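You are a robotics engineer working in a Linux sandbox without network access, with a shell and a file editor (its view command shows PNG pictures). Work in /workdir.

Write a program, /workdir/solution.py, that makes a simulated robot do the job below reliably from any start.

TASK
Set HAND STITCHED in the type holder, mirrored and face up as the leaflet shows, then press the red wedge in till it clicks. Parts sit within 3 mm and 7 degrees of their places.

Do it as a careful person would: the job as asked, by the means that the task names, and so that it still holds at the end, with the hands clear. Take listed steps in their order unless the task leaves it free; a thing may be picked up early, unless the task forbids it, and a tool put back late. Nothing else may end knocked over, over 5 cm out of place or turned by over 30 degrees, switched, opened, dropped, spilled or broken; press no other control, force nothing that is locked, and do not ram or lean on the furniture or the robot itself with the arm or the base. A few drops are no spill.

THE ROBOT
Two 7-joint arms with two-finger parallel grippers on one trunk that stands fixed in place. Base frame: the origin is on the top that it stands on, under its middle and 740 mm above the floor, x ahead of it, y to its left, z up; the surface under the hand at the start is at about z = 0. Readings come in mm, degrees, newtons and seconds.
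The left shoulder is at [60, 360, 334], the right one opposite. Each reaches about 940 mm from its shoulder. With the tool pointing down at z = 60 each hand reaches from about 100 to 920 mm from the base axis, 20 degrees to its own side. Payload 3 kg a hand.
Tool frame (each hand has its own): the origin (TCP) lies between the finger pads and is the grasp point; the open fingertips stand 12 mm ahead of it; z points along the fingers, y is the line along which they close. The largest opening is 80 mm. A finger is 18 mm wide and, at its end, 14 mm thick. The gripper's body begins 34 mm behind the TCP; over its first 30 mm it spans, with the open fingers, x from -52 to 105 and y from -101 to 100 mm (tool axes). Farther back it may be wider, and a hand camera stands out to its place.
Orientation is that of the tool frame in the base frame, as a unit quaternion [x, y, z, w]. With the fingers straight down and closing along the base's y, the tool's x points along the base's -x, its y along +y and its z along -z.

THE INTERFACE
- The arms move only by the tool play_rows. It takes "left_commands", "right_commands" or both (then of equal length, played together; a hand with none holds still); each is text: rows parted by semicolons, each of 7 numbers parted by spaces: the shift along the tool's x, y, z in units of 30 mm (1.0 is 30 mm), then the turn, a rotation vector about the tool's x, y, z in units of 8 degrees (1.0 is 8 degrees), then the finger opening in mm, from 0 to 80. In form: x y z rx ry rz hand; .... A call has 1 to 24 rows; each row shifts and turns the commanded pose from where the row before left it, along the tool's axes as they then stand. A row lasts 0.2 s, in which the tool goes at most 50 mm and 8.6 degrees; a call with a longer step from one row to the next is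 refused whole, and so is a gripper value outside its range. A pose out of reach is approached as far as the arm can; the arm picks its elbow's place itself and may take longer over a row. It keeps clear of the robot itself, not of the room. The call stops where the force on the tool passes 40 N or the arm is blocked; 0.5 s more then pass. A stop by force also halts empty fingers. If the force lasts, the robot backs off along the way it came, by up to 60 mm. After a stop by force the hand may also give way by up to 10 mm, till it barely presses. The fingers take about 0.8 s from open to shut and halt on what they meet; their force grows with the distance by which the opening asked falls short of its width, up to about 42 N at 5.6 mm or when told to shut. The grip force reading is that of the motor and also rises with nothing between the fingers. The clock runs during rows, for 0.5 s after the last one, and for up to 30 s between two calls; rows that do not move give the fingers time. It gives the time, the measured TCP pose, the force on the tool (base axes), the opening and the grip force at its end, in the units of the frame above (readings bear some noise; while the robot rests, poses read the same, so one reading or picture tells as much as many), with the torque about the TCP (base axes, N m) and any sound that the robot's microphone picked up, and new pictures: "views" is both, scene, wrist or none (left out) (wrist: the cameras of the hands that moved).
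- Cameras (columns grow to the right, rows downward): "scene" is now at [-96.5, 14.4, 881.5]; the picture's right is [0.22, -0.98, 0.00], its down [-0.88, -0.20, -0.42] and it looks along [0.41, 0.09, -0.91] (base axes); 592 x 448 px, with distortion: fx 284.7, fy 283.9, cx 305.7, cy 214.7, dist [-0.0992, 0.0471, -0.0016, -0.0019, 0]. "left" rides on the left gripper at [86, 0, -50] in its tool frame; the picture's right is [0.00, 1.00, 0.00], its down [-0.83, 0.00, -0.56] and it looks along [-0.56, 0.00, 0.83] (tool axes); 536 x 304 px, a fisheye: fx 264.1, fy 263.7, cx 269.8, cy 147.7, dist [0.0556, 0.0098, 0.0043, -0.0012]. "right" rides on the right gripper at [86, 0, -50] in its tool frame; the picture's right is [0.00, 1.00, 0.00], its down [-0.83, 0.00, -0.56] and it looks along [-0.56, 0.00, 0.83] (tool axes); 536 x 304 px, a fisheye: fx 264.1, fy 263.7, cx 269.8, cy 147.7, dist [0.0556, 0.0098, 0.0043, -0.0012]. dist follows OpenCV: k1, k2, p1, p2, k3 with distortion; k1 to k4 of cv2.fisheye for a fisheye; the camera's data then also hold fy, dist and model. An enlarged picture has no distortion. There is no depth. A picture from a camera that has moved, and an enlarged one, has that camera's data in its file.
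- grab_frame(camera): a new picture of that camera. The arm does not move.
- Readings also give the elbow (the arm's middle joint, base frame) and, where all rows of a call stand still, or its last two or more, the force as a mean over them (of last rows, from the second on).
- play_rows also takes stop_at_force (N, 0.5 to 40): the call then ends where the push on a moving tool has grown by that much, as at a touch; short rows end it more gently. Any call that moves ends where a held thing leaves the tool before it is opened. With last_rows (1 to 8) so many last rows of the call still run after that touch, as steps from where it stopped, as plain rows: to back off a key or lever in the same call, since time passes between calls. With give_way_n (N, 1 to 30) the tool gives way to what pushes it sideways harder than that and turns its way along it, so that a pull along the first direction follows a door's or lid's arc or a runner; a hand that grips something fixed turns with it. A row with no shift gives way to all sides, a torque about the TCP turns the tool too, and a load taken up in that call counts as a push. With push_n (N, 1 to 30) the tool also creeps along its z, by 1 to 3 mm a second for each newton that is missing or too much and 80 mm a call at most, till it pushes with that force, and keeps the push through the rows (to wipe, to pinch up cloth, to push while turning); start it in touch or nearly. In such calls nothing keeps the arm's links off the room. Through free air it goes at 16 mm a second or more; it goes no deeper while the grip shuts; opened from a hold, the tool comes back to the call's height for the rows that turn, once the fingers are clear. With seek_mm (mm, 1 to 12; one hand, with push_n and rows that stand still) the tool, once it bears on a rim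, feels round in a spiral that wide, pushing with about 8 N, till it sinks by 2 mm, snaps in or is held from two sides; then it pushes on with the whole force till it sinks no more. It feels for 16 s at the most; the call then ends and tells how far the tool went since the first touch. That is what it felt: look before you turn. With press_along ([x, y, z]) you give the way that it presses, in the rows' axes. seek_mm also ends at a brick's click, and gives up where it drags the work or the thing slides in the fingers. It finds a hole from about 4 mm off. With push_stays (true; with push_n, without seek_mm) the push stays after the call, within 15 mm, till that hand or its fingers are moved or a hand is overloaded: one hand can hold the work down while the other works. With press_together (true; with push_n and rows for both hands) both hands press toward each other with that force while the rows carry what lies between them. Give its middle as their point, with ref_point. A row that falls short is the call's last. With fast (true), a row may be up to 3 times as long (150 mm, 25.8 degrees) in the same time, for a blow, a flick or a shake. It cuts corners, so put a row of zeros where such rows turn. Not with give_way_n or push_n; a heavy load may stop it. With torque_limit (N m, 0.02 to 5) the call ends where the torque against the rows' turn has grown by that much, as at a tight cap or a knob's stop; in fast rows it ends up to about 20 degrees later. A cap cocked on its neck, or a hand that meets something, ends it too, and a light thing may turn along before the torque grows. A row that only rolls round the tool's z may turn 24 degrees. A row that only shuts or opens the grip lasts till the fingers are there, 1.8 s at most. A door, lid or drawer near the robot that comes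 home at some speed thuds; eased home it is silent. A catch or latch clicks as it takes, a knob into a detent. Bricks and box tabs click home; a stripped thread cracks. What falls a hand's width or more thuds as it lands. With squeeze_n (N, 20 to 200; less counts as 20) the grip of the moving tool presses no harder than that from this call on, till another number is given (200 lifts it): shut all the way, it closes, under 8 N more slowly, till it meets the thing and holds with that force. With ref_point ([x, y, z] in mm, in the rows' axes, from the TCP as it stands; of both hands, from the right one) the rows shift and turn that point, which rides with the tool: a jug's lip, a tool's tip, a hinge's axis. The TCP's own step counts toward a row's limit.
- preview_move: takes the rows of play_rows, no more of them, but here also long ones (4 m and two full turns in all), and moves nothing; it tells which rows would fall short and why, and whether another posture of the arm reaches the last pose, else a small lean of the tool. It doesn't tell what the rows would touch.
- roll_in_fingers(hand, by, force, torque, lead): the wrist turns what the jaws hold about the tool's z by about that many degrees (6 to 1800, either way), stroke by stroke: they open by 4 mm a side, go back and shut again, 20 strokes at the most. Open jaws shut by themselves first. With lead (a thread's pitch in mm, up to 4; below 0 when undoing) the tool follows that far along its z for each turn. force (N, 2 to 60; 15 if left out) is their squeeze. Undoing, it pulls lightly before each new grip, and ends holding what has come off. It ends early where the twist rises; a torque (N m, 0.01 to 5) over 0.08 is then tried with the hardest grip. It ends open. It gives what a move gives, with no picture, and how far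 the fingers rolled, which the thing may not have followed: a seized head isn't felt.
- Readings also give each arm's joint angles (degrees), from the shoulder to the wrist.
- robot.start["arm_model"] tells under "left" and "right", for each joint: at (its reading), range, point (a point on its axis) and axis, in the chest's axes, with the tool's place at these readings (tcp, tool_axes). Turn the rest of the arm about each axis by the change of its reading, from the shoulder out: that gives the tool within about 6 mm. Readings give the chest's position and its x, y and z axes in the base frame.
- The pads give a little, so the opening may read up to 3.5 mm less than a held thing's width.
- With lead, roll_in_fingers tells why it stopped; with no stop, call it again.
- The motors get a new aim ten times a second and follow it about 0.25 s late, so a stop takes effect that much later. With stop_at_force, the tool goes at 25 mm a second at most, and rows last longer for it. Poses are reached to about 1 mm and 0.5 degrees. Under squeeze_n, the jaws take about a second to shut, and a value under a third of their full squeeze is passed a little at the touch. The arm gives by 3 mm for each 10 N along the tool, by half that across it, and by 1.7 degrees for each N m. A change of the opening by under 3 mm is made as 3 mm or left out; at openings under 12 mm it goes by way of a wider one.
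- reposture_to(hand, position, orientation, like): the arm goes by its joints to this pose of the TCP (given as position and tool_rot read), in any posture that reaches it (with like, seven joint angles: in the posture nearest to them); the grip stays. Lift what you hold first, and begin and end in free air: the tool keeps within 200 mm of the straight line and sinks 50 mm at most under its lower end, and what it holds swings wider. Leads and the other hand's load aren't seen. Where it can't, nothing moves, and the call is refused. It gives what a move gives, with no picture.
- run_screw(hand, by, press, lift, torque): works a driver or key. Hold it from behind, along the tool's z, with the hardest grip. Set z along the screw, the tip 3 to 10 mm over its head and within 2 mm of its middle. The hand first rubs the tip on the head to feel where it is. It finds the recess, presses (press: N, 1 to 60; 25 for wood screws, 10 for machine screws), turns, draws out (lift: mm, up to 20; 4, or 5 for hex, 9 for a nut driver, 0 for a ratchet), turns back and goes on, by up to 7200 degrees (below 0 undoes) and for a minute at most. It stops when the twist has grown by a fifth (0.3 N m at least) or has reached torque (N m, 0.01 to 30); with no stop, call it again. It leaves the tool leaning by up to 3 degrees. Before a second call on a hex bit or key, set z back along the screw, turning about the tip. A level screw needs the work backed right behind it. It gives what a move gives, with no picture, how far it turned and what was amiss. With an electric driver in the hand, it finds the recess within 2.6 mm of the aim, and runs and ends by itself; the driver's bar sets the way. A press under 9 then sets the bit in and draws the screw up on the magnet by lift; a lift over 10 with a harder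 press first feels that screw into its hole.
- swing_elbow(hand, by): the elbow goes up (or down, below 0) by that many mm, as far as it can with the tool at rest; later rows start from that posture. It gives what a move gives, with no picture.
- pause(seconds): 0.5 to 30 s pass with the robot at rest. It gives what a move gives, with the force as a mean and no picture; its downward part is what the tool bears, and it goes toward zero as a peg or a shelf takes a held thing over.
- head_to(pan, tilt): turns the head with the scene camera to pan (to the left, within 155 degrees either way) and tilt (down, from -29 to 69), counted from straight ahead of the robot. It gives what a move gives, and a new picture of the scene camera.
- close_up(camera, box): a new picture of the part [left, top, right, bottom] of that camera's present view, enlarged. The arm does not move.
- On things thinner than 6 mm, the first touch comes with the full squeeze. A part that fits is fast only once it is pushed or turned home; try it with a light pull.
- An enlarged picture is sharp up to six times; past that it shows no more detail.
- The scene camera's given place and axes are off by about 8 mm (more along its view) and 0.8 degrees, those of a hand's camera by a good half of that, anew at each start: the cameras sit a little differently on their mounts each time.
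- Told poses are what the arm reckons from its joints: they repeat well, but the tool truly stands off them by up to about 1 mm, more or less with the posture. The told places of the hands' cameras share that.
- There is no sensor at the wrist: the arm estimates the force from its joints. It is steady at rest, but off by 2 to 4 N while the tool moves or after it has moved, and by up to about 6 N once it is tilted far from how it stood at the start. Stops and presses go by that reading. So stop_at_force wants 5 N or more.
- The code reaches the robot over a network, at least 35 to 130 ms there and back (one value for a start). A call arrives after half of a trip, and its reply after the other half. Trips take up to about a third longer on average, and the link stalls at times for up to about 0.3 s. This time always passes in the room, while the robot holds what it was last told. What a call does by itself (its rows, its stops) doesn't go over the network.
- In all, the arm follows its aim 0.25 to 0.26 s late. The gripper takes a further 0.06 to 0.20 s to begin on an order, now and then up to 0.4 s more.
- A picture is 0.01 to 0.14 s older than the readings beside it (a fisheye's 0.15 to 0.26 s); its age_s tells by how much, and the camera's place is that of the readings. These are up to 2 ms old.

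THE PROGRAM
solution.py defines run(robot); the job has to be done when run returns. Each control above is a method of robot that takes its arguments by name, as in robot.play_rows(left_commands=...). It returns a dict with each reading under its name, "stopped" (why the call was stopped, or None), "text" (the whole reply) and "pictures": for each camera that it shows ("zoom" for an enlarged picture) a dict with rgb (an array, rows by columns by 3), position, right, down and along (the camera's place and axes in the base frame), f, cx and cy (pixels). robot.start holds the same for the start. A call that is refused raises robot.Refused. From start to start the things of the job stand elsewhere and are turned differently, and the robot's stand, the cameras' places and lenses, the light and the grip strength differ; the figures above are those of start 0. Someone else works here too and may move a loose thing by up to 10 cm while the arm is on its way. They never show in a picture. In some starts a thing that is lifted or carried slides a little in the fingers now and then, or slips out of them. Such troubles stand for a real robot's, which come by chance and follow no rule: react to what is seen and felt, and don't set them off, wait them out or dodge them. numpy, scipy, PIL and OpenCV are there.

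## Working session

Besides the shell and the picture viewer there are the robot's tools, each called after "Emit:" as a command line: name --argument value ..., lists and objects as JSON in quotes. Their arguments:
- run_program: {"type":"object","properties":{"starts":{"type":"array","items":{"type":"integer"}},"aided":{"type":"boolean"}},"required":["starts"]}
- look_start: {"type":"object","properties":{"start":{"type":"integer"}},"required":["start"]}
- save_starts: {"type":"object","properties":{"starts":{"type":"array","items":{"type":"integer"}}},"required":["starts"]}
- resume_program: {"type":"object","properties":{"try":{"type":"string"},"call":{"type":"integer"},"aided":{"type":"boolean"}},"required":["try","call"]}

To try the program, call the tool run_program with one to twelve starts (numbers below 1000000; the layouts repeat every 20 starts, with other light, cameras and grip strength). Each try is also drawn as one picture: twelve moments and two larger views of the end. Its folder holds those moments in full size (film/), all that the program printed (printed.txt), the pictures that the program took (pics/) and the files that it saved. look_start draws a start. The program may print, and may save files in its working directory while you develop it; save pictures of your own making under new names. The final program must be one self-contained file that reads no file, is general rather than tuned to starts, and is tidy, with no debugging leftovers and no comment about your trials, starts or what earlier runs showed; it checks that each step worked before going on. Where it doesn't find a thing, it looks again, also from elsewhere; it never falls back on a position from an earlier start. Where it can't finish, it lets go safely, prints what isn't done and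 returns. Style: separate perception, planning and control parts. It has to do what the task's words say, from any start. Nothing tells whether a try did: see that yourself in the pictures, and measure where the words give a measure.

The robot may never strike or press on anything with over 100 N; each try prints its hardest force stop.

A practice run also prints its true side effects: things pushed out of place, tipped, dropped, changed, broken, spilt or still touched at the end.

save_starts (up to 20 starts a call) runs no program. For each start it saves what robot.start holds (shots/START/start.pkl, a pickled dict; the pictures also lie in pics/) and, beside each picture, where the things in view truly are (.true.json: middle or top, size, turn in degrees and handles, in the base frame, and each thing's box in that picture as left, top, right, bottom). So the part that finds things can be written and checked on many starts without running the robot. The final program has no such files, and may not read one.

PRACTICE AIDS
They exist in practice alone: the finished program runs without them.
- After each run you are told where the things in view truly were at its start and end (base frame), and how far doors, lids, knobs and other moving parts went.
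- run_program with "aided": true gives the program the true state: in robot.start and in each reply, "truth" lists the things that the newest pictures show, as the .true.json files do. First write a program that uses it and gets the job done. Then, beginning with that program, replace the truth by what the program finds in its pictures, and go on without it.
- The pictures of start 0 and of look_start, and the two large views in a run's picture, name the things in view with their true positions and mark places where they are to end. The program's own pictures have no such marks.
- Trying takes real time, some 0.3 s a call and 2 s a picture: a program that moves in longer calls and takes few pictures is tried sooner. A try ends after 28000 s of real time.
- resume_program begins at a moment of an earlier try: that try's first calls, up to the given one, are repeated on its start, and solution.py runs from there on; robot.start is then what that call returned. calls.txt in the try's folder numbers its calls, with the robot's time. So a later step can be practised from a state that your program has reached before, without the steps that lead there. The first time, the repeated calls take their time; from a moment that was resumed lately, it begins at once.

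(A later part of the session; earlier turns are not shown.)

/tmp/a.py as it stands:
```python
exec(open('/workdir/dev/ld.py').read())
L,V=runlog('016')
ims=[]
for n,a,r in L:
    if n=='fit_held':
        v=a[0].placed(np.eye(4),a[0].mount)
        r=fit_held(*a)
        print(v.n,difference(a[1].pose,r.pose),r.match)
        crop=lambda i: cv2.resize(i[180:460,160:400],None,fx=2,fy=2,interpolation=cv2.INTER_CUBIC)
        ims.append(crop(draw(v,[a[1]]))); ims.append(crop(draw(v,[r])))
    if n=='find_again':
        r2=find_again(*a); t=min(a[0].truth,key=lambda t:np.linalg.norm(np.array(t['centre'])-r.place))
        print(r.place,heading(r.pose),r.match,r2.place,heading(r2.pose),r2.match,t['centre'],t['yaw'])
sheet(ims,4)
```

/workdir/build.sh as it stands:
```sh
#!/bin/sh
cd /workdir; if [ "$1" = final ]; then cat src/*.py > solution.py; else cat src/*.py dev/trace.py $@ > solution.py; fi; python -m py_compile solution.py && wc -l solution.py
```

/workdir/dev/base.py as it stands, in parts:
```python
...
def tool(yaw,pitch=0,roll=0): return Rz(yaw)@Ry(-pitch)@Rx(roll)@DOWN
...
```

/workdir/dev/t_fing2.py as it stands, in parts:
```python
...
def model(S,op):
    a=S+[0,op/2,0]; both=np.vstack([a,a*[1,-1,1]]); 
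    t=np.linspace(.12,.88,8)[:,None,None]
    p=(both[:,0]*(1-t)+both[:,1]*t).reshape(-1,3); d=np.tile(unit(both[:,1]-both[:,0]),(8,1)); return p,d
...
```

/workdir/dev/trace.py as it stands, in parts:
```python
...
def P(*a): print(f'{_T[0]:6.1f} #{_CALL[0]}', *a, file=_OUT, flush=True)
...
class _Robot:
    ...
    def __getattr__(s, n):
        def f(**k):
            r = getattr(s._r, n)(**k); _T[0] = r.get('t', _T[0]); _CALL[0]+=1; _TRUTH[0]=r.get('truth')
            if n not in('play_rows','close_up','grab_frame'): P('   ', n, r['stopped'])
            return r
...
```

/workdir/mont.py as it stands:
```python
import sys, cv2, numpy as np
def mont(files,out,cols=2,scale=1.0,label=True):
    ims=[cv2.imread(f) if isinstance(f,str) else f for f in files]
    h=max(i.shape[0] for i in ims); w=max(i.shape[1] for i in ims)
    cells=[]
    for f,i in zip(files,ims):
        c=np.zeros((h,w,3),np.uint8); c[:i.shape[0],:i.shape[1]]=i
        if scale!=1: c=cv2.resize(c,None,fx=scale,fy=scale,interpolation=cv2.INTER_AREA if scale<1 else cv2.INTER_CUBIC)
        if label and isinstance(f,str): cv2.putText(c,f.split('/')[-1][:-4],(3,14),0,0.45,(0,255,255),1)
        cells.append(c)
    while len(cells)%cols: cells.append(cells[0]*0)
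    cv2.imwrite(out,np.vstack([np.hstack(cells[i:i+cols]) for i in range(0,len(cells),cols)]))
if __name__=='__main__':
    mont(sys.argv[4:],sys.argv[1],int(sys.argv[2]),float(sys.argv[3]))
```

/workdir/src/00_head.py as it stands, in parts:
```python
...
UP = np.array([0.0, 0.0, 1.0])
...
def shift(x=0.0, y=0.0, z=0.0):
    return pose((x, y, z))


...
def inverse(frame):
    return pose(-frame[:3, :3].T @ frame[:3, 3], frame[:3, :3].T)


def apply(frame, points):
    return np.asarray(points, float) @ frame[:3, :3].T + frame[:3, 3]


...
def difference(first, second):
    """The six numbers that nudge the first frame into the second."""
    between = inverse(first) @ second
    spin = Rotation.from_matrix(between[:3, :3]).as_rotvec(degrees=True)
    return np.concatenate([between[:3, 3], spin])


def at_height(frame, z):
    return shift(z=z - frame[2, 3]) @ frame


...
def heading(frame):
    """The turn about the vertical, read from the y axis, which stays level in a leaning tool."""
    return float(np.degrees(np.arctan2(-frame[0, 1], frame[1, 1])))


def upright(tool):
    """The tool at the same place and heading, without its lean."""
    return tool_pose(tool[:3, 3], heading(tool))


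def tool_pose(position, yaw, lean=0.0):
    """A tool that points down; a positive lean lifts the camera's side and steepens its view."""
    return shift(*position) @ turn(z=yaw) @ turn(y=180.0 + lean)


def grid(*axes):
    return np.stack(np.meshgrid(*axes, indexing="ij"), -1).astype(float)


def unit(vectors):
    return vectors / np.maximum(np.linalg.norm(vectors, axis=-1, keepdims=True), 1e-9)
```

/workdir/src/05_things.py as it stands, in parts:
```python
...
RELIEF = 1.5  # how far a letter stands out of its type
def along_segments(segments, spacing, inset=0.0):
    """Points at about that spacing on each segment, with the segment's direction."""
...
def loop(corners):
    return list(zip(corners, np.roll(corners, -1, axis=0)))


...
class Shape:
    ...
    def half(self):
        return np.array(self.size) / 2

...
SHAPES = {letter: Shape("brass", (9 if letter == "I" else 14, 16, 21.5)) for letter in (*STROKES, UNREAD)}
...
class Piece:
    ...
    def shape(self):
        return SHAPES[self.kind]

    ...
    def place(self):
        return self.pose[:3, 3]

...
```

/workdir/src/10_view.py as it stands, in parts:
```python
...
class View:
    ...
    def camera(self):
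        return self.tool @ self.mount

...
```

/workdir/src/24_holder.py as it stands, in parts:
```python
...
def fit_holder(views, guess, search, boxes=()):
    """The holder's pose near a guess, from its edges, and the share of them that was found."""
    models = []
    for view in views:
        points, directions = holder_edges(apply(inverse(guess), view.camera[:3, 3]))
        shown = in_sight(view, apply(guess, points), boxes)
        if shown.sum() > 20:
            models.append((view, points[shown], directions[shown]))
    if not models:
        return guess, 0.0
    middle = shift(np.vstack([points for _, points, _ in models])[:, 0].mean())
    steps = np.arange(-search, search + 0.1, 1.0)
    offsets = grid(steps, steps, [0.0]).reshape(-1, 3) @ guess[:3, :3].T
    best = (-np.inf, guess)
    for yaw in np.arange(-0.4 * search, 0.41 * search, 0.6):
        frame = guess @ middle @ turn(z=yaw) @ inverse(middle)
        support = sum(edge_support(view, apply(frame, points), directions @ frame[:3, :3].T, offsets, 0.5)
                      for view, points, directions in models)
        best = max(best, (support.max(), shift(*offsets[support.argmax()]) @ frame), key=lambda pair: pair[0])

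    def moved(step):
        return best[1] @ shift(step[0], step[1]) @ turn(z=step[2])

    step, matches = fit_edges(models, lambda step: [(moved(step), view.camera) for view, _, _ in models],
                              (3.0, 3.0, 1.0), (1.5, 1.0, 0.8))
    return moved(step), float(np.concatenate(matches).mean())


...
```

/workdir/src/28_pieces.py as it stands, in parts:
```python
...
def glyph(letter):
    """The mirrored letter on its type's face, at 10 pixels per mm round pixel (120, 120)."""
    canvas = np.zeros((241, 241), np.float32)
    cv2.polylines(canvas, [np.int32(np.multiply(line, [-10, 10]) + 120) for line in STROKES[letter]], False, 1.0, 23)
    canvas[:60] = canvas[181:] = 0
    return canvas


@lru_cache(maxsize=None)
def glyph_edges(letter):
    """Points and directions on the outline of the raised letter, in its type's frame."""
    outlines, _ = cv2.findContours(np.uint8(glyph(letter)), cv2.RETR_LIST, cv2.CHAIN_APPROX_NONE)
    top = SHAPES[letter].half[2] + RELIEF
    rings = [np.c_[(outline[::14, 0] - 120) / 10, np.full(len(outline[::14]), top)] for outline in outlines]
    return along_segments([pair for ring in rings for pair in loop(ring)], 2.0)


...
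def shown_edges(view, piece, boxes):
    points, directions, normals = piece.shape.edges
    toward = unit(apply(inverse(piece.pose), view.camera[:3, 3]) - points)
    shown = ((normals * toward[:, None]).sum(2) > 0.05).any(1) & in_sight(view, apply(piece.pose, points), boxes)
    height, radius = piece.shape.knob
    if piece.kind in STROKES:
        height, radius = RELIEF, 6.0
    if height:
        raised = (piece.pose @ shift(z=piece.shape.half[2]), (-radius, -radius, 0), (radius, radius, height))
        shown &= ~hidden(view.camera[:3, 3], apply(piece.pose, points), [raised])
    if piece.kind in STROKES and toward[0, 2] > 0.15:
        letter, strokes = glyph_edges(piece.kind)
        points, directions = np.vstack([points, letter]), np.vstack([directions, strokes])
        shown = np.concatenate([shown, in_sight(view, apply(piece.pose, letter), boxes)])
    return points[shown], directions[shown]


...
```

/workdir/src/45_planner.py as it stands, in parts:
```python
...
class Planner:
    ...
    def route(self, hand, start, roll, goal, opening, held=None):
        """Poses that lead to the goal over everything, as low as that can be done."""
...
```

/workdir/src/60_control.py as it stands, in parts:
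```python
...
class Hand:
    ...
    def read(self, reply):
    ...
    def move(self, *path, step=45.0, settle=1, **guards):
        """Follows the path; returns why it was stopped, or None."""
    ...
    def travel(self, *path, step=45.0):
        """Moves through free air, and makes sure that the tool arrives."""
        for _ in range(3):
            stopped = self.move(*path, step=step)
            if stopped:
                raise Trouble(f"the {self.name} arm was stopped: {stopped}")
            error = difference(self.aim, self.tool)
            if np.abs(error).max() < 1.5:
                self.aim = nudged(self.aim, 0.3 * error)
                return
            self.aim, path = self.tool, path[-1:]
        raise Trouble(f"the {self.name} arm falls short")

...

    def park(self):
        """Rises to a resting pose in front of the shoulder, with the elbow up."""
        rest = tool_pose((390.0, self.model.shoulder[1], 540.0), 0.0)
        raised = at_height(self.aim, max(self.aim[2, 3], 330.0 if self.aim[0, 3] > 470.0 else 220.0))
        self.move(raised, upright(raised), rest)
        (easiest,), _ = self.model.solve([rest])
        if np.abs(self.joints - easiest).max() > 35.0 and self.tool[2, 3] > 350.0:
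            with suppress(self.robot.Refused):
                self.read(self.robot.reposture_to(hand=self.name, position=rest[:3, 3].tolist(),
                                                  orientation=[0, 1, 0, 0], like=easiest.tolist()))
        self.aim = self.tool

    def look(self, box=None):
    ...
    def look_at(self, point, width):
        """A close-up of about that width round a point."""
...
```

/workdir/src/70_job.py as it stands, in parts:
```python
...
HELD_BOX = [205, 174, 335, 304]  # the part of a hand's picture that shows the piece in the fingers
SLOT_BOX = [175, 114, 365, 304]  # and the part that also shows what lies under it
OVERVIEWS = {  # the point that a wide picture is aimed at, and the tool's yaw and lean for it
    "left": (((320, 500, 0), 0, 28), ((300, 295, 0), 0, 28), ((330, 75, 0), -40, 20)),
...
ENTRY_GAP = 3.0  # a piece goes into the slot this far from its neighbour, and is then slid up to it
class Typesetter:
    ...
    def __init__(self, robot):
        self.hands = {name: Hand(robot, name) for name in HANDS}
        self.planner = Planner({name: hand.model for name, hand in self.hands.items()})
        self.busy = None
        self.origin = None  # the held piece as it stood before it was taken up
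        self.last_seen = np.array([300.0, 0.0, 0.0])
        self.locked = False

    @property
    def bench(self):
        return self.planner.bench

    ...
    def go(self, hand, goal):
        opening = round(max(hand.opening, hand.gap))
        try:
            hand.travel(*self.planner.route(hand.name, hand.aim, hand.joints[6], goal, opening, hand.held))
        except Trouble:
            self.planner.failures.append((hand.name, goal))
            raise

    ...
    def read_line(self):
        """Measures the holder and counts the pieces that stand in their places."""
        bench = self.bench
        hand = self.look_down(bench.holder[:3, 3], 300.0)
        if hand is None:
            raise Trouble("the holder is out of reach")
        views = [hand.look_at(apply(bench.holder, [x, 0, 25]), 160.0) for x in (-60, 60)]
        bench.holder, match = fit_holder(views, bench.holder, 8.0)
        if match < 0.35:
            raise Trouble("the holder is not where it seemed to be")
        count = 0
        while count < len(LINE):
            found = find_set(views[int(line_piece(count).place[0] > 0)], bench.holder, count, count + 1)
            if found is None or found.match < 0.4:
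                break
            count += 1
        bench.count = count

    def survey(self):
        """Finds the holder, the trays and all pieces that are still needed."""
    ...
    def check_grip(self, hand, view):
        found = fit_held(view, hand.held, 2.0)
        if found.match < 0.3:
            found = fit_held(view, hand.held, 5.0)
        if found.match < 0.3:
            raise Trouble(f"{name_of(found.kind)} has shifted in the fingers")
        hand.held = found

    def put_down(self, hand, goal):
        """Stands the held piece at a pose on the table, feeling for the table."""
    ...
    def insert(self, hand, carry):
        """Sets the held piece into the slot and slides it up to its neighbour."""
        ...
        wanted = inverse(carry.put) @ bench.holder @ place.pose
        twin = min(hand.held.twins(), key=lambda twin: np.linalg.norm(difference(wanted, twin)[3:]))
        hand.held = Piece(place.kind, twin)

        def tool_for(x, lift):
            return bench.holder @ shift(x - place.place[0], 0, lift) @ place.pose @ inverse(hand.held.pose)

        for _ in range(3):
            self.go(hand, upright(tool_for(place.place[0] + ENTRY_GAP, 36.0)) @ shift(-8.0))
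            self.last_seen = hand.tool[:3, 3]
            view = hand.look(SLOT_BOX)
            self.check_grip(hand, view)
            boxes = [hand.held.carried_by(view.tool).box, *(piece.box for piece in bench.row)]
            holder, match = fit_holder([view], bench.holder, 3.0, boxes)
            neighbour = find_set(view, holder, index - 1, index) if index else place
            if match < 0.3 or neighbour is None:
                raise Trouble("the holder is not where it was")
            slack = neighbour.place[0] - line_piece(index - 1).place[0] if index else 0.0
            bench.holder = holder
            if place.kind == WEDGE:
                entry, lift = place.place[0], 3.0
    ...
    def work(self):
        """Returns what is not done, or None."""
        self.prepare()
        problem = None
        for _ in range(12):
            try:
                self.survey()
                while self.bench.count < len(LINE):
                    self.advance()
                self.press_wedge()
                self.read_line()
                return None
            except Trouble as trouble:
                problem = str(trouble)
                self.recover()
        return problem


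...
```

View /workdir/v.png

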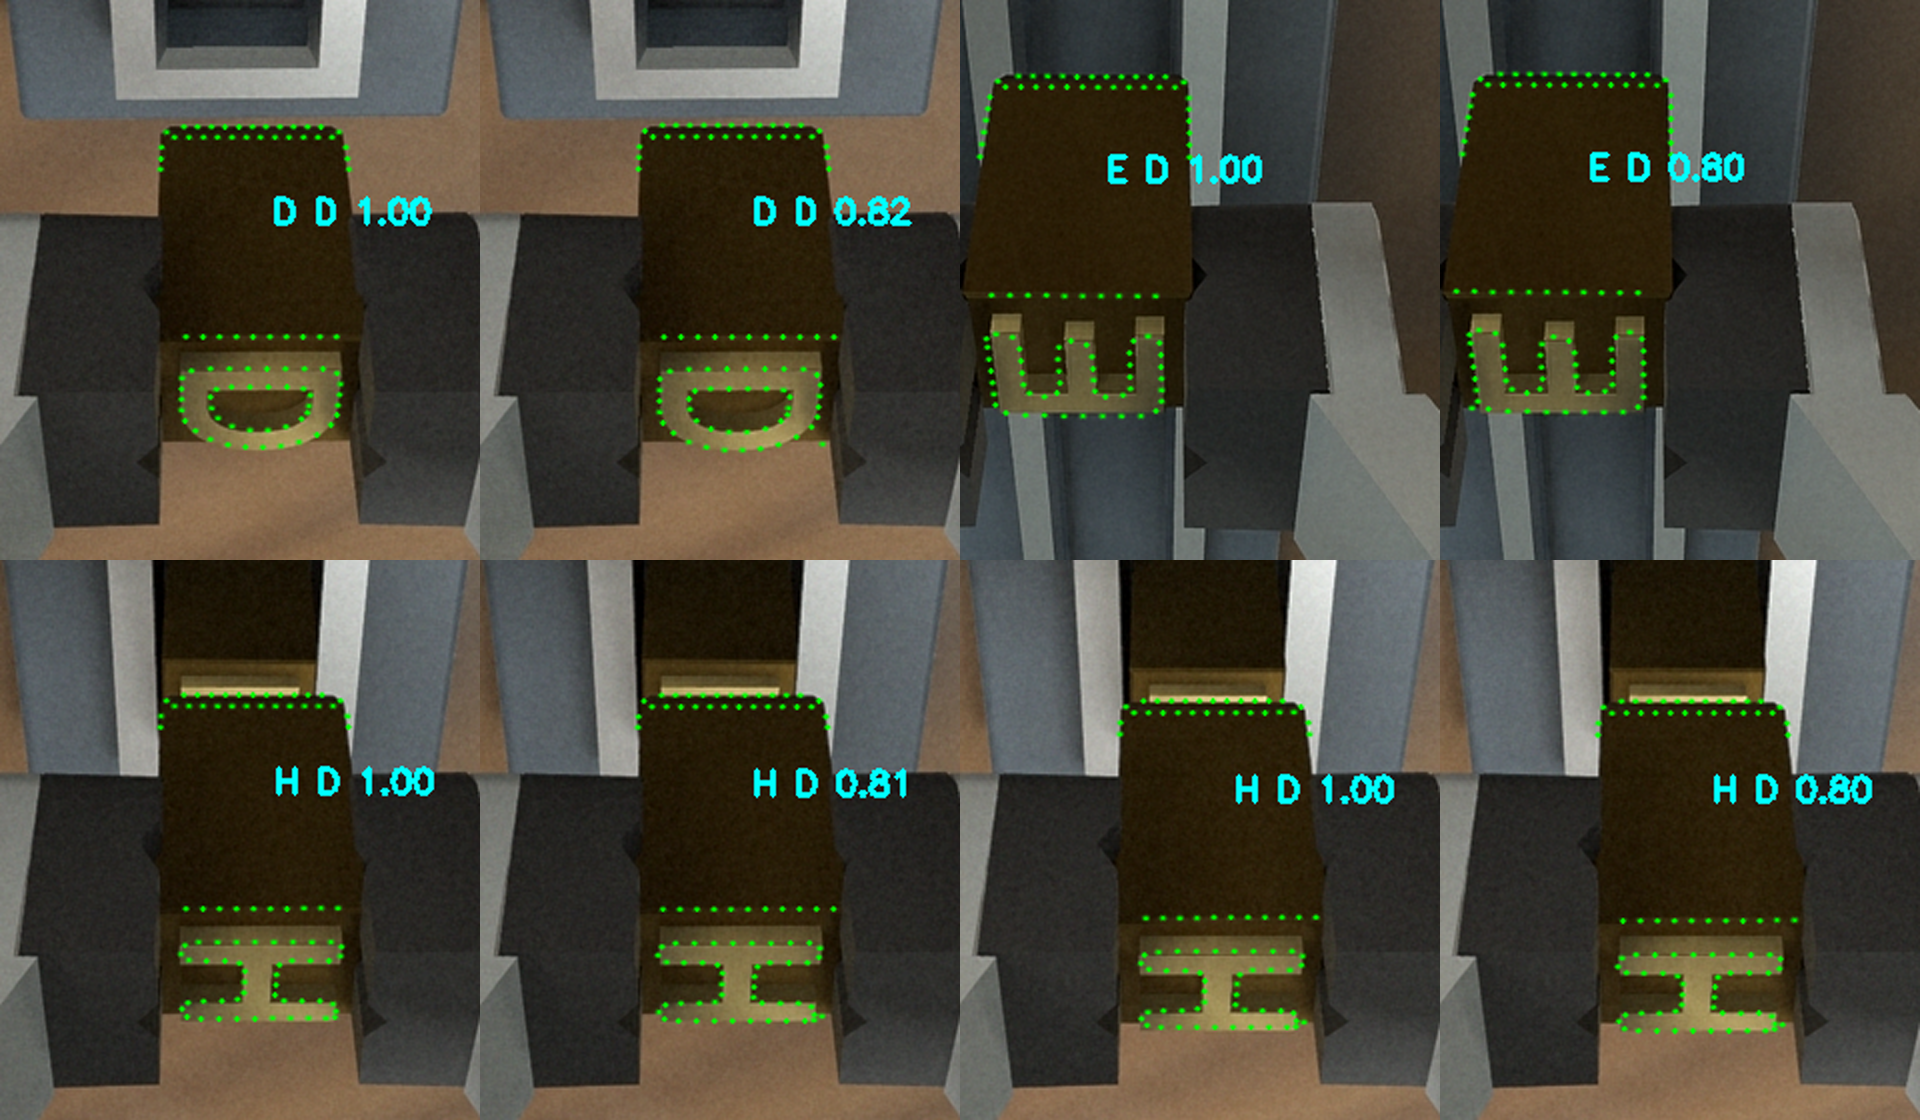

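```bash
cd /workdir && python - <<'E'
def sub(p,a,b):
    s=open(p).read(); assert s.count(a)==1,(p,a,s.count(a)); open(p,'w').write(s.replace(a,b))
sub('src/28_pieces.py','''@lru_cache(maxsize=None)
def glyph_edges(letter):
    """Points and directions on the outline of the raised letter, in its type's frame."""
    outlines, _ = cv2.findContours(np.uint8(glyph(letter)), cv2.RETR_LIST, cv2.CHAIN_APPROX_NONE)
    top = SHAPES[letter].half[2] + RELIEF
    rings = [np.c_[(outline[::14, 0] - 120) / 10, np.full(len(outline[::14]), top)] for outline in outlines]
    return along_segments([pair for ring in rings for pair in loop(ring)], 2.0)
''','''def glyph_edges(letter, eye):
    """Points and directions on the outline that the raised letter shows to an eye, in its type's frame."""
    outlines, _ = cv2.findContours(np.uint8(glyph(letter)), cv2.RETR_LIST, cv2.CHAIN_APPROX_NONE)
    face = SHAPES[letter].half[2]
    rings = [np.insert((outline[::14, 0] - 120) / 10, 2, face, axis=1) for outline in outlines]
    points, directions = along_segments([pair for ring in rings for pair in loop(ring)], 2.0)
    far_side = (np.cross(UP, directions) * (eye - points)).sum(1) < 0
    return points + RELIEF * np.outer(far_side, UP), directions
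''')
sub('src/28_pieces.py','''    toward = unit(apply(inverse(piece.pose), view.camera[:3, 3]) - points)
''','''    eye = apply(inverse(piece.pose), view.camera[:3, 3])
    toward = unit(eye - points)
''')
sub('src/28_pieces.py','glyph_edges(piece.kind)','glyph_edges(piece.kind, eye)')
sub('src/24_holder.py','''        best = max(best, (support.max()''','''        support -= 0.5 * np.abs(offsets @ guess[:3, 0]) * ends_unseen
        best = max(best, (support.max()''')
sub('src/24_holder.py','''    steps = np.arange(-search, search + 0.1, 1.0)
    offsets = grid(steps, steps, [0.0]).reshape(-1, 3) @ guess[:3, :3].T
''','''    ends_seen = sum(np.sum(np.abs(directions[:, 1]) > 0.9) for _, _, directions in models) > 25
    steps = np.arange(-search, search + 0.1, 1.0)
    offsets = grid(steps if ends_seen else [0.0], steps, [0.0]).reshape(-1, 3) @ guess[:3, :3].T
''')
sub('src/24_holder.py','''        support -= 0.5 * np.abs(offsets @ guess[:3, 0]) * ends_unseen
''','')
sub('src/24_holder.py','(3.0, 3.0, 1.0), (1.5, 1.0, 0.8))','(3.0 if ends_seen else 0.01, 3.0, 1.0), (1.5, 1.0, 0.8))')
sub('src/60_control.py','''    def park(self):
        """Rises to a resting pose in front of the shoulder, with the elbow up."""
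        rest = tool_pose((390.0, self.model.shoulder[1], 540.0), 0.0)
        raised = at_height(self.aim, max(self.aim[2, 3], 330.0 if self.aim[0, 3] > 470.0 else 220.0))
        self.move(raised, upright(raised), rest)
''','''    def raise_elbow(self):
        """Brings up an elbow that leans aside, which would swing right out on a long way."""
        if abs(self.joints[2]) > 42.0:
            with suppress(self.robot.Refused):
                self.read(self.robot.swing_elbow(hand=self.name, by=200.0))

    def park(self):
        """Draws back under the other hand, and rises to a resting pose in front of the shoulder."""
        side = np.sign(self.model.shoulder[1])
        rest = tool_pose((390.0, self.model.shoulder[1], 580.0), 0.0)
        x, y, z = self.aim[:3, 3]
        raised = at_height(self.aim, max(z, 330.0 if x > 470.0 else 170.0))
        middle = tool_pose((340.0, side * max(side * y, 0.0), raised[2, 3]), heading(raised))
        self.raise_elbow()
        self.move(raised, upright(raised), middle, rest)
''')
sub('src/70_job.py','''        try:
            hand.travel(*self.planner.route(''','''        if np.linalg.norm((goal - hand.aim)[:3, 3]) > 100.0:
            hand.raise_elbow()
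        try:
            hand.travel(*self.planner.route(''')
sub('src/70_job.py','''            self.go(hand, upright(tool_for(place.place[0] + ENTRY_GAP, 36.0)) @ shift(-8.0))
            self.last_seen = hand.tool[:3, 3]
            view = hand.look(SLOT_BOX)
            self.check_grip(hand, view)
''','''            behind = place.place[0] - place.shape.half[0] - 7.0
            self.go(hand, upright(tool_for(behind, 36.0)) @ shift(-18.0))
            self.last_seen = hand.tool[:3, 3]
            self.check_grip(hand, hand.look(HELD_BOX))
            view = hand.look_at(apply(bench.holder, [behind + 10.0, 0.0, 30.0]), 90.0)
''')
sub('src/70_job.py','''SLOT_BOX = [175, 114, 365, 304]  # and the part that also shows what lies under it
''','')
sub('src/70_job.py','''            if found is None or found.match < 0.4:
                break
            count += 1
''','''            if found is None or found.match < 0.4:
                break
            count += 1
        if count == 1 and not self.started: count = 0
        self.started = True
''')
sub('src/70_job.py','''        self.locked = False
''','''        self.locked = False
        self.started = False
''')
sub('src/70_job.py','''        hand.held = found

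''','''        P('HELD', difference(hand.held.pose, found.pose))

''')
sub('src/70_job.py','for _ in range(12):','for _ in range(3):')
sub('dev/trace.py',"P('   ', n, r['stopped'])","P('   ', n, r['stopped'], np.round(r[k.get('hand','left')+'_joint angles']))")
E
python /tmp/a.py; ./build.sh
```

```text
[357.4  254.82  15.75] -94.63877589494268 0.9075053119893053 [357.42 255.    15.75] -94.68071369699695 0.8288508385700045 [357.0, 253.0, 17.0] -95.0
14 [1.1  0.14 0.87 0.   0.72 0.  ] 0.8261590278485703
[ 345.35 -255.13   15.75] -89.99527596209136 0.8630867895984031 [ 345.33 -255.24   15.75] -90.07406847755023 0.8396126344885028 [345.0, -255.0, 17.0] -90.0
17 [ 0.2   0.14 -0.44  0.   -0.02  0.  ] 0.7888817560941156
[371.1  353.54  15.75] -92.70217075568138 0.8557831780077071 [371.11 353.77  15.75] -92.76194267813699 0.8244395168732422 [371.0, 352.0, 17.0] -93.0
20 [ -0.98   0.19  -2.11  -0.   -12.31  -0.  ] 0.6352820028887207
[372.2  357.65  15.75] 87.38525184764515 0.8995996761650747 [372.22 357.95  15.75] 87.25364576108768 0.8250659614069026 [372.0, 357.0, 17.0] -93.0
31 [ 0.49  0.17  0.53 -0.    0.37  0.  ] 0.8090695150980427
1810 solution.py
```

```bash
cd /workdir && cat > /tmp/b.py <<'E'
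exec(open('/workdir/dev/ld.py').read())
p,d=glyph_edges('D',np.array([100.,0,100]))
for a in p[np.abs(p[:,1])<1]: print(a)
E
python /tmp/b.py
```

```text
[ 2.9  -0.6  12.25]
[ 2.9   0.8  12.25]
[-2.8   0.7  10.75]
[-2.8  -0.7  10.75]
[-5.25 -0.4  12.25]
[ 5.3  -0.4  10.75]
```

Emit:
run_program --starts '[14,0]' --aided true

```text
start 14: the program ran to its end; ended at 461 s after 267 calls; force stops 0; side effects: none; picture: runs/017_start14/film.png
truly, at the start (base frame, mm): type holder middle [300.0, 44.0, 13.0], turned -44.0 degrees; spacer block middle [295.0, -255.0, 15.0], turned -87.0 degrees; letter d type middle [272.0, 367.0, 17.0], turned -97.0 degrees; letter e type middle [345.0, -255.0, 17.0], turned -90.0 degrees; letter c type middle [348.0, -225.0, 17.0], turned 32.0 degrees; letter t type middle [295.0, -155.0, 17.0], turned -95.0 degrees; letter i type middle [345.0, -155.0, 17.0], turned -96.0 degrees; letter t type middle [265.0, 318.0, 17.0], turned -99.0 degrees; letter s type middle [245.0, -155.0, 17.0], turned -88.0 degrees; spacer block middle [322.0, 360.0, 15.0], turned -93.0 degrees; letter d type middle [357.0, 253.0, 17.0], turned -95.0 degrees; letter n type middle [258.0, 268.0, 17.0], turned 84.0 degrees; letter a type middle [307.0, 261.0, 17.0], turned -93.0 degrees; letter h type middle [371.0, 352.0, 17.0], turned -93.0 degrees; spacer block middle [364.0, 303.0, 15.0], turned -10.0 degrees; type leaflet middle [583.0, 129.0, 133.0], turned -95.0 degrees
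truly, at the end (base frame, mm): type holder middle [300.0, 44.0, 13.0], turned -44.0 degrees; spacer block middle [295.0, -255.0, 15.0], turned -87.0 degrees; letter d type middle [321.0, 24.0, 28.0], turned -44.0 degrees; letter e type middle [246.0, 96.0, 28.0], turned -44.0 degrees; letter h type middle [263.0, -251.0, 17.0], turned 5.0 degrees; letter c type middle [266.0, 76.0, 28.0], turned -44.0 degrees; letter t type middle [292.0, 51.0, 28.0], turned -44.0 degrees; letter i type middle [284.0, 59.0, 28.0], turned -44.0 degrees; letter t type middle [276.0, 67.0, 28.0], turned -44.0 degrees; letter s type middle [303.0, 41.0, 28.0], turned -44.0 degrees; spacer block middle [312.0, 32.0, 26.0], turned -44.0 degrees; letter d type middle [236.0, 106.0, 28.0], turned -44.0 degrees; letter n type middle [258.0, 270.0, 17.0], turned -96.0 degrees; letter a type middle [307.0, 261.0, 17.0], turned -93.0 degrees; letter h type middle [256.0, 86.0, 28.0], turned -44.0 degrees; spacer block middle [227.0, 114.0, 26.0], turned -44.0 degrees
Not done: the holder is not where it was.

start 0: the program ran to its end; ended at 328 s after 176 calls; force stops 0; side effects: none; picture: runs/017_start0/film.png
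truly, at the start (base frame, mm): type holder middle [320.0, -8.0, 13.0], turned -1.0 degrees; spacer block middle [295.0, -255.0, 15.0], turned -87.0 degrees; letter d type middle [230.0, 363.0, 17.0], turned -84.0 degrees; letter e type middle [345.0, -255.0, 17.0], turned -90.0 degrees; letter h type middle [245.0, -255.0, 17.0], turned 92.0 degrees; letter c type middle [326.0, -219.0, 17.0], turned -61.0 degrees; letter t type middle [295.0, -155.0, 17.0], turned -95.0 degrees; letter i type middle [345.0, -155.0, 17.0], turned -96.0 degrees; letter t type middle [233.0, 313.0, 17.0], turned -86.0 degrees; letter s type middle [245.0, -155.0, 17.0], turned -88.0 degrees; spacer block middle [279.0, 367.0, 15.0], turned -80.0 degrees; letter d type middle [337.0, 271.0, 17.0], turned -82.0 degrees; letter n type middle [237.0, 263.0, 17.0], turned 97.0 degrees; letter a type middle [287.0, 267.0, 17.0], turned -80.0 degrees; letter h type middle [329.0, 370.0, 17.0], turned -80.0 degrees; spacer block middle [333.0, 321.0, 15.0], turned 3.0 degrees
truly, at the end (base frame, mm): type holder middle [320.0, -8.0, 13.0], turned -1.0 degrees; spacer block middle [219.0, -7.0, 26.0], turned 179.0 degrees; letter d type middle [230.0, 363.0, 17.0], turned -84.0 degrees; letter e type middle [245.0, -7.0, 28.0], turned -1.0 degrees; letter h type middle [259.0, -7.0, 28.0], turned -1.0 degrees; letter c type middle [326.0, -152.0, 12.0], turned -92.0 degrees; letter t type middle [294.0, -155.0, 17.0], turned -96.0 degrees; letter i type middle [348.0, -156.0, 17.0], turned -97.0 degrees; letter t type middle [233.0, 313.0, 17.0], turned -86.0 degrees; letter s type middle [245.0, -155.0, 17.0], turned -88.0 degrees; spacer block middle [279.0, 367.0, 15.0], turned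 -80.0 degrees; letter d type middle [231.0, -7.0, 28.0], turned -1.0 degrees; letter n type middle [237.0, 263.0, 17.0], turned 97.0 degrees; letter a type middle [287.0, 267.0, 17.0], turned -80.0 degrees; letter h type middle [329.0, 370.0, 17.0], turned -80.0 degrees; spacer block middle [333.0, 321.0, 15.0], turned 3.0 degrees
Not done: a piece slipped out of the fingers.
```

```bash
cd /workdir; grep -v '    move' runs/017_start14/out.txt | grep -v find_pieces | sed 's/z\[[^]]*\]//g' | cut -c1-170 | head -120
```

```text
   8.7 #5    fit_mount (v0, v1)  => [[ 85.6   7.  -53.5] h89.7 l0.2] (0.2s)
  14.4 #9    fit_mount (v2, v3)  => [[ 89.9  -4.3 -55.9] h89.9 l-0.4] (0.1s)
  35.5 #23    spot_holder (v4, v5, v6, v7, v8)  => [[300.  43.   0.] h-45.0 l0.0] (0.6s)
  35.5 #23    spot_trays (v4, v5, v6, v7, v8)  => ([[312. 310.   0.] h82.5 l0.0], [[ 294. -203.    0.] h-0.0 l0.0]) (0.9s)
  39.6 #26    fit_holder (v9, v10) [[300.  43.   0.] h-45.0 l0.0] => ([[299.8  44.5   0. ] h-43.7 l0.0], 0.73) (0.2s)
  39.6 #26    find_set v9 0 nominal -101.5 => <_ [-102.2    0.    26. ] h-0.0  m0.57> (0.0s)
  39.6 #26    find_set v9 1 nominal -89.0 => None (0.1s)
  56.0 #32 PLAN 0 Carry(0.41 right <_ [362.6 303.6  15. ] h169.9  m0.86> [[362.6 303.6  28. ] h169.9 l-0.0] -> [[226.5 114.7  39. ] h136.3 l-0.0] True) (0.2s)
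  64.0 #34    find_again v13 <_ [362.6 303.6  15. ] h169.9  m0.86> => <_ [363.8 304.   15. ] h170.4  m0.74> (0.1s)
  71.6 #39    fit_held v14 <_ [-0.1  0.  13.1] h-180.0  m1.00> => <_ [-0.4 -0.1 13.3] h-180.0  m0.87> (0.0s)
  71.6 #39 HELD [-0.3  0.1 -0.2 -0.   0.8 -0. ]
  71.6 #40    fit_holder (v15) [[299.8  44.5   0. ] h-43.7 l0.0] => ([[300.3  45.    0. ] h-43.5 l0.0], 0.56) (0.1s)
  79.4 #45    find_set v16 0 nominal -101.5 => <_ [-102.    0.   26.] h-0.0  m0.71> (0.0s)
  79.4 #45 PLAN 1 Carry(0.32 right <D [355.4 254.   15.8] h-94.1  m0.91> [[355.2 251.3  28. ] h85.9 l-0.0] -> [[237.7 104.4  39. ] h136.5 l-0.0] True) (0.2s)
  81.0 #46     swing_elbow None [ 49.  20.  20. 136. -14.  26. -56.]
  83.4 #48    find_again v17 <D [355.4 254.   15.8] h-94.1  m0.91> => <D [355.9 255.1  15.8] h-94.6  m0.84> (0.2s)
  91.3 #53    fit_held v18 <D [-2.6  0.  12.1] h180.0  m1.00> => <D [-1.6 -0.1 11.9] h180.0  m0.83> (0.1s)
  91.3 #53 HELD [ 1.   0.1  0.3  0.   0.3 -0. ]
  91.3 #54    fit_holder (v19) [[300.3  45.    0. ] h-43.5 l0.0] => ([[300.1  44.3   0. ] h-43.8 l0.0], 0.67) (0.0s)
  91.3 #54    find_set v19 0 nominal -101.5 => <_ [-102.5    0.    26. ] h-0.0  m0.61> (0.0s)
  99.2 #59    find_set v20 1 nominal -89.0 => None (0.0s)
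  99.2 #59 TROUBLE the type D is not in its place
 124.6 #76    spot_holder (v21, v22, v23, v24, v25)  => [[300.  43.   0.] h-42.0 l0.0] (0.6s)
 124.6 #76    spot_trays (v21, v22, v23, v24, v25)  => ([[312. 307.   0.] h82.5 l0.0], [[ 294. -203.    0.] h-0.0 l0.0]) (0.9s)
 128.8 #79    fit_holder (v26, v27) [[300.  43.   0.] h-42.0 l0.0] => ([[299.6  44.8   0. ] h-43.8 l0.0], 0.73) (0.2s)
 128.8 #79    find_set v26 0 nominal -101.5 => <_ [-101.5    0.    26. ] h-0.0  m0.65> (0.0s)
 128.8 #79    find_set v26 1 nominal -89.0 => <D [-88.    0.   26.8] h-0.0  m0.91> (0.0s)
 128.8 #79    find_set v26 2 nominal -75.0 => None (0.0s)
 130.2 #80     swing_elbow None [ 30.  20.  34. 112. -15.  82.  -2.]
 145.8 #86 PLAN 2 Carry(2.15 left <E [ 345.1 -253.9   15.8] h-91.2  m0.90> [[ 345.1 -256.6   28. ] h-91.2 l-0.0] -> [[247.4  94.8  39. ] h-43.8 l-0.0] True) (0.1s)
 158.0 #90    find_again v30 <E [ 345.1 -253.9   15.8] h-91.2  m0.90> => <E [ 345.1 -255.2   15.8] h-90.0  m0.84> (0.2s)
 166.6 #95    fit_held v31 <E [ 2.7  0.  12. ] h0.0  m1.00> => <E [ 2.1  0.1 12.9] h0.0  m0.78> (0.1s)
 166.6 #95 HELD [ 0.5  0.1 -0.9 -0.   1.2 -0. ]
 166.6 #96    fit_holder (v32) [[299.6  44.8   0. ] h-43.8 l0.0] => ([[300.6  42.9   0. ] h-44.0 l0.0], 0.55) (0.0s)
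 166.6 #96    find_set v32 1 nominal -89.0 => <D [-89.    0.   26.8] h-0.0  m0.94> (0.0s)
 173.4 #101    find_set v33 2 nominal -75.0 => <E [-75.5   0.   26.8] h-0.0  m0.93> (0.0s)
 173.4 #101 PLAN 3 Carry(0.64 right <H [370.8 352.5  15.8] h87.8  m0.93> [[370.7 349.8  28. ] h87.8 l-0.0] -> [[258.7  83.4  39. ] h136.0 l-0.0] True) (0.2s)
 184.0 #105    find_again v34 <H [370.8 352.5  15.8] h87.8  m0.93> => <H [371.4 353.4  15.8] h87.2  m0.82> (0.2s)
 192.3 #110    fit_held v35 <H [-2.9  0.  12.4] h-180.0  m1.00> => <H [-2.2 -0.1 11.8] h-180.0  m0.80> (0.1s)
 192.3 #110 HELD [ 0.7  0.1  0.6 -0.   0.3  0. ]
 192.3 #111    fit_holder (v36) [[300.6  42.9   0. ] h-44.0 l0.0] => ([[300.8  44.2   0. ] h-43.7 l0.0], 0.62) (0.0s)
 192.3 #111    find_set v36 2 nominal -75.0 => <E [-76.    0.   26.8] h-0.0  m0.90> (0.0s)
 200.1 #116    find_set v37 3 nominal -61.0 => <H [-62.    0.   26.8] h-0.0  m0.94> (0.0s)
 200.1 #116 PLAN 4 Carry(1.37 left <C [ 348.  -224.    15.8] h31.6  m0.82> [[ 350.3 -222.6   28. ] h-148.4 l-0.0] -> [[268.7  74.8  39. ] h136.3 l-0.0] True) (0.1s)
 202.1 #117     swing_elbow None [ 42.  18.  22. 139. -16.  25. -59.]
 213.9 #122    find_again v38 <C [ 348.  -224.    15.8] h31.6  m0.82> => <C [ 347.9 -224.8   15.8] h32.0  m0.82> (0.2s)
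 222.5 #127    fit_held v39 <C [-2.9  0.  13.1] h180.0  m1.00> => <C [-2.6  0.1 13.6] h180.0  m0.73> (0.1s)
 222.5 #127 HELD [ 0.3 -0.1 -0.5 -0.  -0.8 -0. ]
 222.5 #128    fit_holder (v40) [[300.8  44.2   0. ] h-43.7 l0.0] => ([[300.1  43.5   0. ] h-44.1 l0.0], 0.50) (0.0s)
 222.5 #128    find_set v40 3 nominal -61.0 => <H [-61.    0.   26.8] h-0.0  m0.89> (0.0s)
 230.4 #133    find_set v41 4 nominal -47.0 => <C [-48.    0.   26.8] h-0.0  m0.92> (0.0s)
 230.4 #133 PLAN 5 Carry(0.39 right <T [265.  317.8  15.8] h-98.6  m0.95> [[264.6 315.2  28. ] h81.4 l-0.0] -> [[278.3  64.6  39. ] h135.9 l-0.0] True) (0.1s)
 231.4 #134     swing_elbow None [  -5.    3.   57.  164.   -8.   15. -165.]
 242.3 #137     reposture_to None [ -1. -36.   1. 116.   0. 100.  -0.]
 248.8 #140    find_again v42 <T [265.  317.8  15.8] h-98.6  m0.95> => <T [264.9 319.4  15.8] h-98.9  m0.85> (0.2s)
 257.5 #145    fit_held v43 <T [-3.4  0.  12.2] h180.0  m1.00> => <T [ 0.2 -0.  10.8] h180.0  m0.86> (0.1s)
 257.5 #145 HELD [ 3.6  0.   1.4 -0.  -3.6  0. ]
 257.5 #146    fit_holder (v44) [[300.1  43.5   0. ] h-44.1 l0.0] => ([[300.7  44.1   0. ] h-43.6 l0.0], 0.59) (0.0s)
 257.5 #146    find_set v44 4 nominal -47.0 => <C [-48.5   0.   26.8] h-0.0  m0.89> (0.0s)
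 265.3 #151    find_set v45 5 nominal -33.0 => <T [-33.5   0.   26.8] h-0.0  m0.87> (0.0s)
 265.3 #151 PLAN 6 Carry(0.89 left <I [ 344.9 -154.4   15.8] h-95.4  m0.87> [[ 344.4 -159.5   28. ] h-95.4 l-0.0] -> [[288.9  55.4  39. ] h-43.6 l-0.0] True) (0.1s)
 266.9 #152     swing_elbow None [ 35.  17.  26. 141. -18.  24. -60.]
 278.3 #157    find_again v46 <I [ 344.9 -154.4   15.8] h-95.4  m0.87> => <I [ 345.3 -155.4   15.8] h-95.8  m0.87> (0.2s)
 286.3 #162    fit_held v47 <I [ 4.5  0.  12.1] h0.0  m1.00> => <I [ 4.9  0.2 12.6] h0.0  m0.88> (0.0s)
 286.3 #162 HELD [-0.3  0.2 -0.5 -0.   0.7  0. ]
 286.3 #163    fit_holder (v48) [[300.7  44.1   0. ] h-43.6 l0.0] => ([[300.1  43.5   0. ] h-43.9 l0.0], 0.47) (0.0s)
 286.3 #163    find_set v48 5 nominal -33.0 => <T [-32.    0.   26.8] h-0.0  m0.94> (0.0s)
 293.3 #168    find_set v49 6 nominal -21.5 => <I [-21.5   0.   26.8] h-0.0  m0.96> (0.0s)
 293.3 #168 PLAN 7 Carry(0.79 left <T [ 295.1 -154.5   15.8] h-95.1  m0.88> [[ 294.9 -157.1   28. ] h-95.1 l-0.0] -> [[294.9  48.6  39. ] h-43.9 l-0.0] True) (0.1s)
 295.8 #170    find_again v50 <T [ 295.1 -154.5   15.8] h-95.1  m0.88> => <T [ 295.4 -155.5   15.8] h-95.1  m0.89> (0.2s)
 303.8 #175    fit_held v51 <T [ 2.6  0.  12.8] h-0.0  m1.00> => <T [ 2.4  0.2 13.7] h-0.0  m0.84> (0.1s)
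 303.8 #175 HELD [ 0.1  0.2 -0.8  0.   1.5  0. ]
 303.8 #176    fit_holder (v52) [[300.1  43.5   0. ] h-43.9 l0.0] => ([[300.3  43.7   0. ] h-44.0 l0.0], 0.52) (0.0s)
 303.8 #176    find_set v52 6 nominal -21.5 => <I [-21.    0.   26.8] h-0.0  m0.95> (0.0s)
 310.8 #181    find_set v53 7 nominal -10.0 => <T [-9.5  0.  26.8] h-0.0  m0.95> (0.0s)
 310.8 #181 PLAN 8 Carry(0.68 left <S [ 245.3 -154.5   15.8] h-88.2  m0.87> [[ 245.4 -157.2   28. ] h-88.2 l-0.0] -> [[305.1  39.   39. ] h-44.0 l-0.0] True) (0.1s)
 313.1 #183    find_again v54 <S [ 245.3 -154.5   15.8] h-88.2  m0.87> => <S [ 245.3 -154.6   15.8] h-87.3  m0.78> (0.2s)
 321.0 #188    fit_held v55 <S [ 2.6  0.  12.8] h-0.0  m1.00> => <S [ 1.4  0.1 13.8] h-0.0  m0.79> (0.1s)
 321.0 #188 HELD [ 1.3  0.1 -0.9  0.   1.6  0. ]
 321.0 #189    fit_holder (v56) [[300.3  43.7   0. ] h-44.0 l0.0] => ([[300.3  43.7   0. ] h-44.0 l0.0], 0.48) (0.0s)
 321.0 #189    find_set v56 7 nominal -10.0 => <T [-9.5  0.  26.8] h-0.0  m0.94> (0.0s)
 328.0 #194    find_set v57 8 nominal 4.0 => <S [ 4.   0.  26.8] h-0.0  m0.93> (0.0s)
 328.0 #194 PLAN 9 Carry(0.55 right <_ [321.5 359.7  15. ] h87.7  m0.90> [[321.3 355.5  28. ] h87.7 l-0.0] -> [[315.2  29.3  39. ] h136.0 l-0.0] True) (0.1s)
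 338.2 #198    find_again v58 <_ [321.5 359.7  15. ] h87.7  m0.90> => <_ [321.9 360.8  15. ] h87.3  m0.87> (0.1s)
 346.1 #203    fit_held v59 <_ [-4.7  0.  13.1] h-180.0  m1.00> => <_ [-1.6  0.  11.5] h-180.0  m0.92> (0.0s)
 346.1 #203 HELD [ 3.1 -0.   1.6  0.  -2.9 -0. ]
 346.1 #204    fit_holder (v60) [[300.3  43.7   0. ] h-44.0 l0.0] => ([[300.5  44.    0. ] h-43.6 l0.0], 0.59) (0.0s)
 346.1 #204    find_set v60 8 nominal 4.0 => <S [ 3.   0.  26.8] h-0.0  m0.91> (0.0s)
 353.9 #209    find_set v61 9 nominal 16.5 => <_ [15.5  0.  26. ] h-0.0  m0.81> (0.0s)
 353.9 #209 PLAN 10 Carry(1.25 right <D [272.2 367.   15.8] h-97.0  m0.87> [[271.8 364.3  28. ] h83.0 l-0.0] -> [[323.5  22.1  39. ] h136.4 l-0.0] True) (0.1s)
 355.4 #210     swing_elbow None [ 18.  18.  36. 143. -26.  25. -61.]
 357.9 #212    find_again v62 <D [272.2 367.   15.8] h-97.0  m0.87> => <D [271.8 368.3  15.8] h-96.6  m0.83> (0.2s)
 366.1 #217    fit_held v63 <D [-3.  0. 12.] h-180.0  m1.00> => <D [-2.2 -0.2 11.2] h-180.0  m0.78> (0.1s)
 366.1 #217 HELD [ 0.8  0.2  0.8  0.  -0.   0. ]
 366.1 #218    fit_holder (v64) [[300.5  44.    0. ] h-43.6 l0.0] => ([[300.6  44.1   0. ] h-43.6 l0.0], 0.63) (0.0s)
 366.1 #218    find_set v64 9 nominal 16.5 => <_ [14.8  0.  26. ] h-0.0  m0.82> (0.0s)
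 373.9 #223    find_set v65 10 nominal 29.0 => None (0.0s)
 373.9 #223 TROUBLE the type D is not in its place
 397.1 #238    spot_holder (v66, v67, v68, v69, v70)  => [[300.  43.   0.] h-45.0 l0.0] (0.6s)
 397.1 #238    spot_trays (v66, v67, v68, v69, v70)  => ([[312. 310.   0.] h82.5 l0.0], [[ 294. -203.    0.] h-0.0 l0.0]) (1.0s)
 400.6 #239     swing_elbow None [-18. -14.  69. 124.  16.  82.   3.]
 402.3 #242    fit_holder (v71, v72) [[300.  43.   0.] h-45.0 l0.0] => ([[300.2  44.6   0. ] h-43.8 l0.0], 0.72) (0.2s)
 402.3 #242    find_set v71 0 nominal -101.5 => <_ [-102.5    0.    26. ] h-0.0  m0.72> (0.0s)
 402.3 #242    find_set v71 1 nominal -89.0 => <D [-89.5   0.   26.8] h-0.0  m0.89> (0.0s)
 402.3 #242    find_set v71 2 nominal -75.0 => <E [-75.5   0.   26.8] h-0.0  m0.98> (0.0s)
 402.3 #242    find_set v71 3 nominal -61.0 => <H [-61.5   0.   26.8] h-0.0  m0.98> (0.0s)
 402.3 #242    find_set v71 4 nominal -47.0 => <C [-47.5   0.   26.8] h-0.0  m0.94> (0.0s)
 402.3 #242    find_set v71 5 nominal -33.0 => <T [-33.5   0.   26.8] h-0.0  m0.96> (0.0s)
 402.3 #242    find_set v71 6 nominal -21.5 => <I [-22.    0.   26.8] h-0.0  m0.97> (0.0s)
 402.3 #242    find_set v71 7 nominal -10.0 => <T [-10.5   0.   26.8] h-0.0  m0.96> (0.0s)
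 402.3 #242    find_set v72 8 nominal 4.0 => <S [ 3.   0.  26.8] h-0.0  m0.96> (0.0s)
 402.3 #242    find_set v72 9 nominal 16.5 => <_ [15.8  0.  26. ] h-0.0  m0.90> (0.0s)
 402.3 #242    find_set v72 10 nominal 29.0 => <D [28.   0.  26.8] h-0.0  m0.98> (0.0s)
 402.3 #242    find_set v72 11 nominal 43.0 => None (0.0s)
 404.2 #243     swing_elbow None [ 25.  21.  41. 112. -18.  83.  -1.]
 419.1 #249 PLAN 11 Carry(0.39 right <N [257.  268.5  15.8] h85.0  m0.86> [[256.8 265.8  28. ] h85.0 l-0.0] -> [[333.2  13.   39. ] h136.2 l-0.0] True) (0.1s)
 422.4 #250     swing_elbow None [ 22.  -9.  10. 149.   3.  70.   0.]
 426.3 #252    find_again v75 <N [257.  268.5  15.8] h85.0  m0.86> => <N [257.9 269.7  15.8] h84.2  m0.83> (0.2s)
 434.2 #257    fit_held v76 <N [-3.   0.  12.7] h-180.0  m1.00> => <N [-2.8 -0.1 12.6] h-180.0  m0.80> (0.1s)
 434.2 #257 HELD [ 0.2  0.1  0.   0.  -1.   0. ]
```

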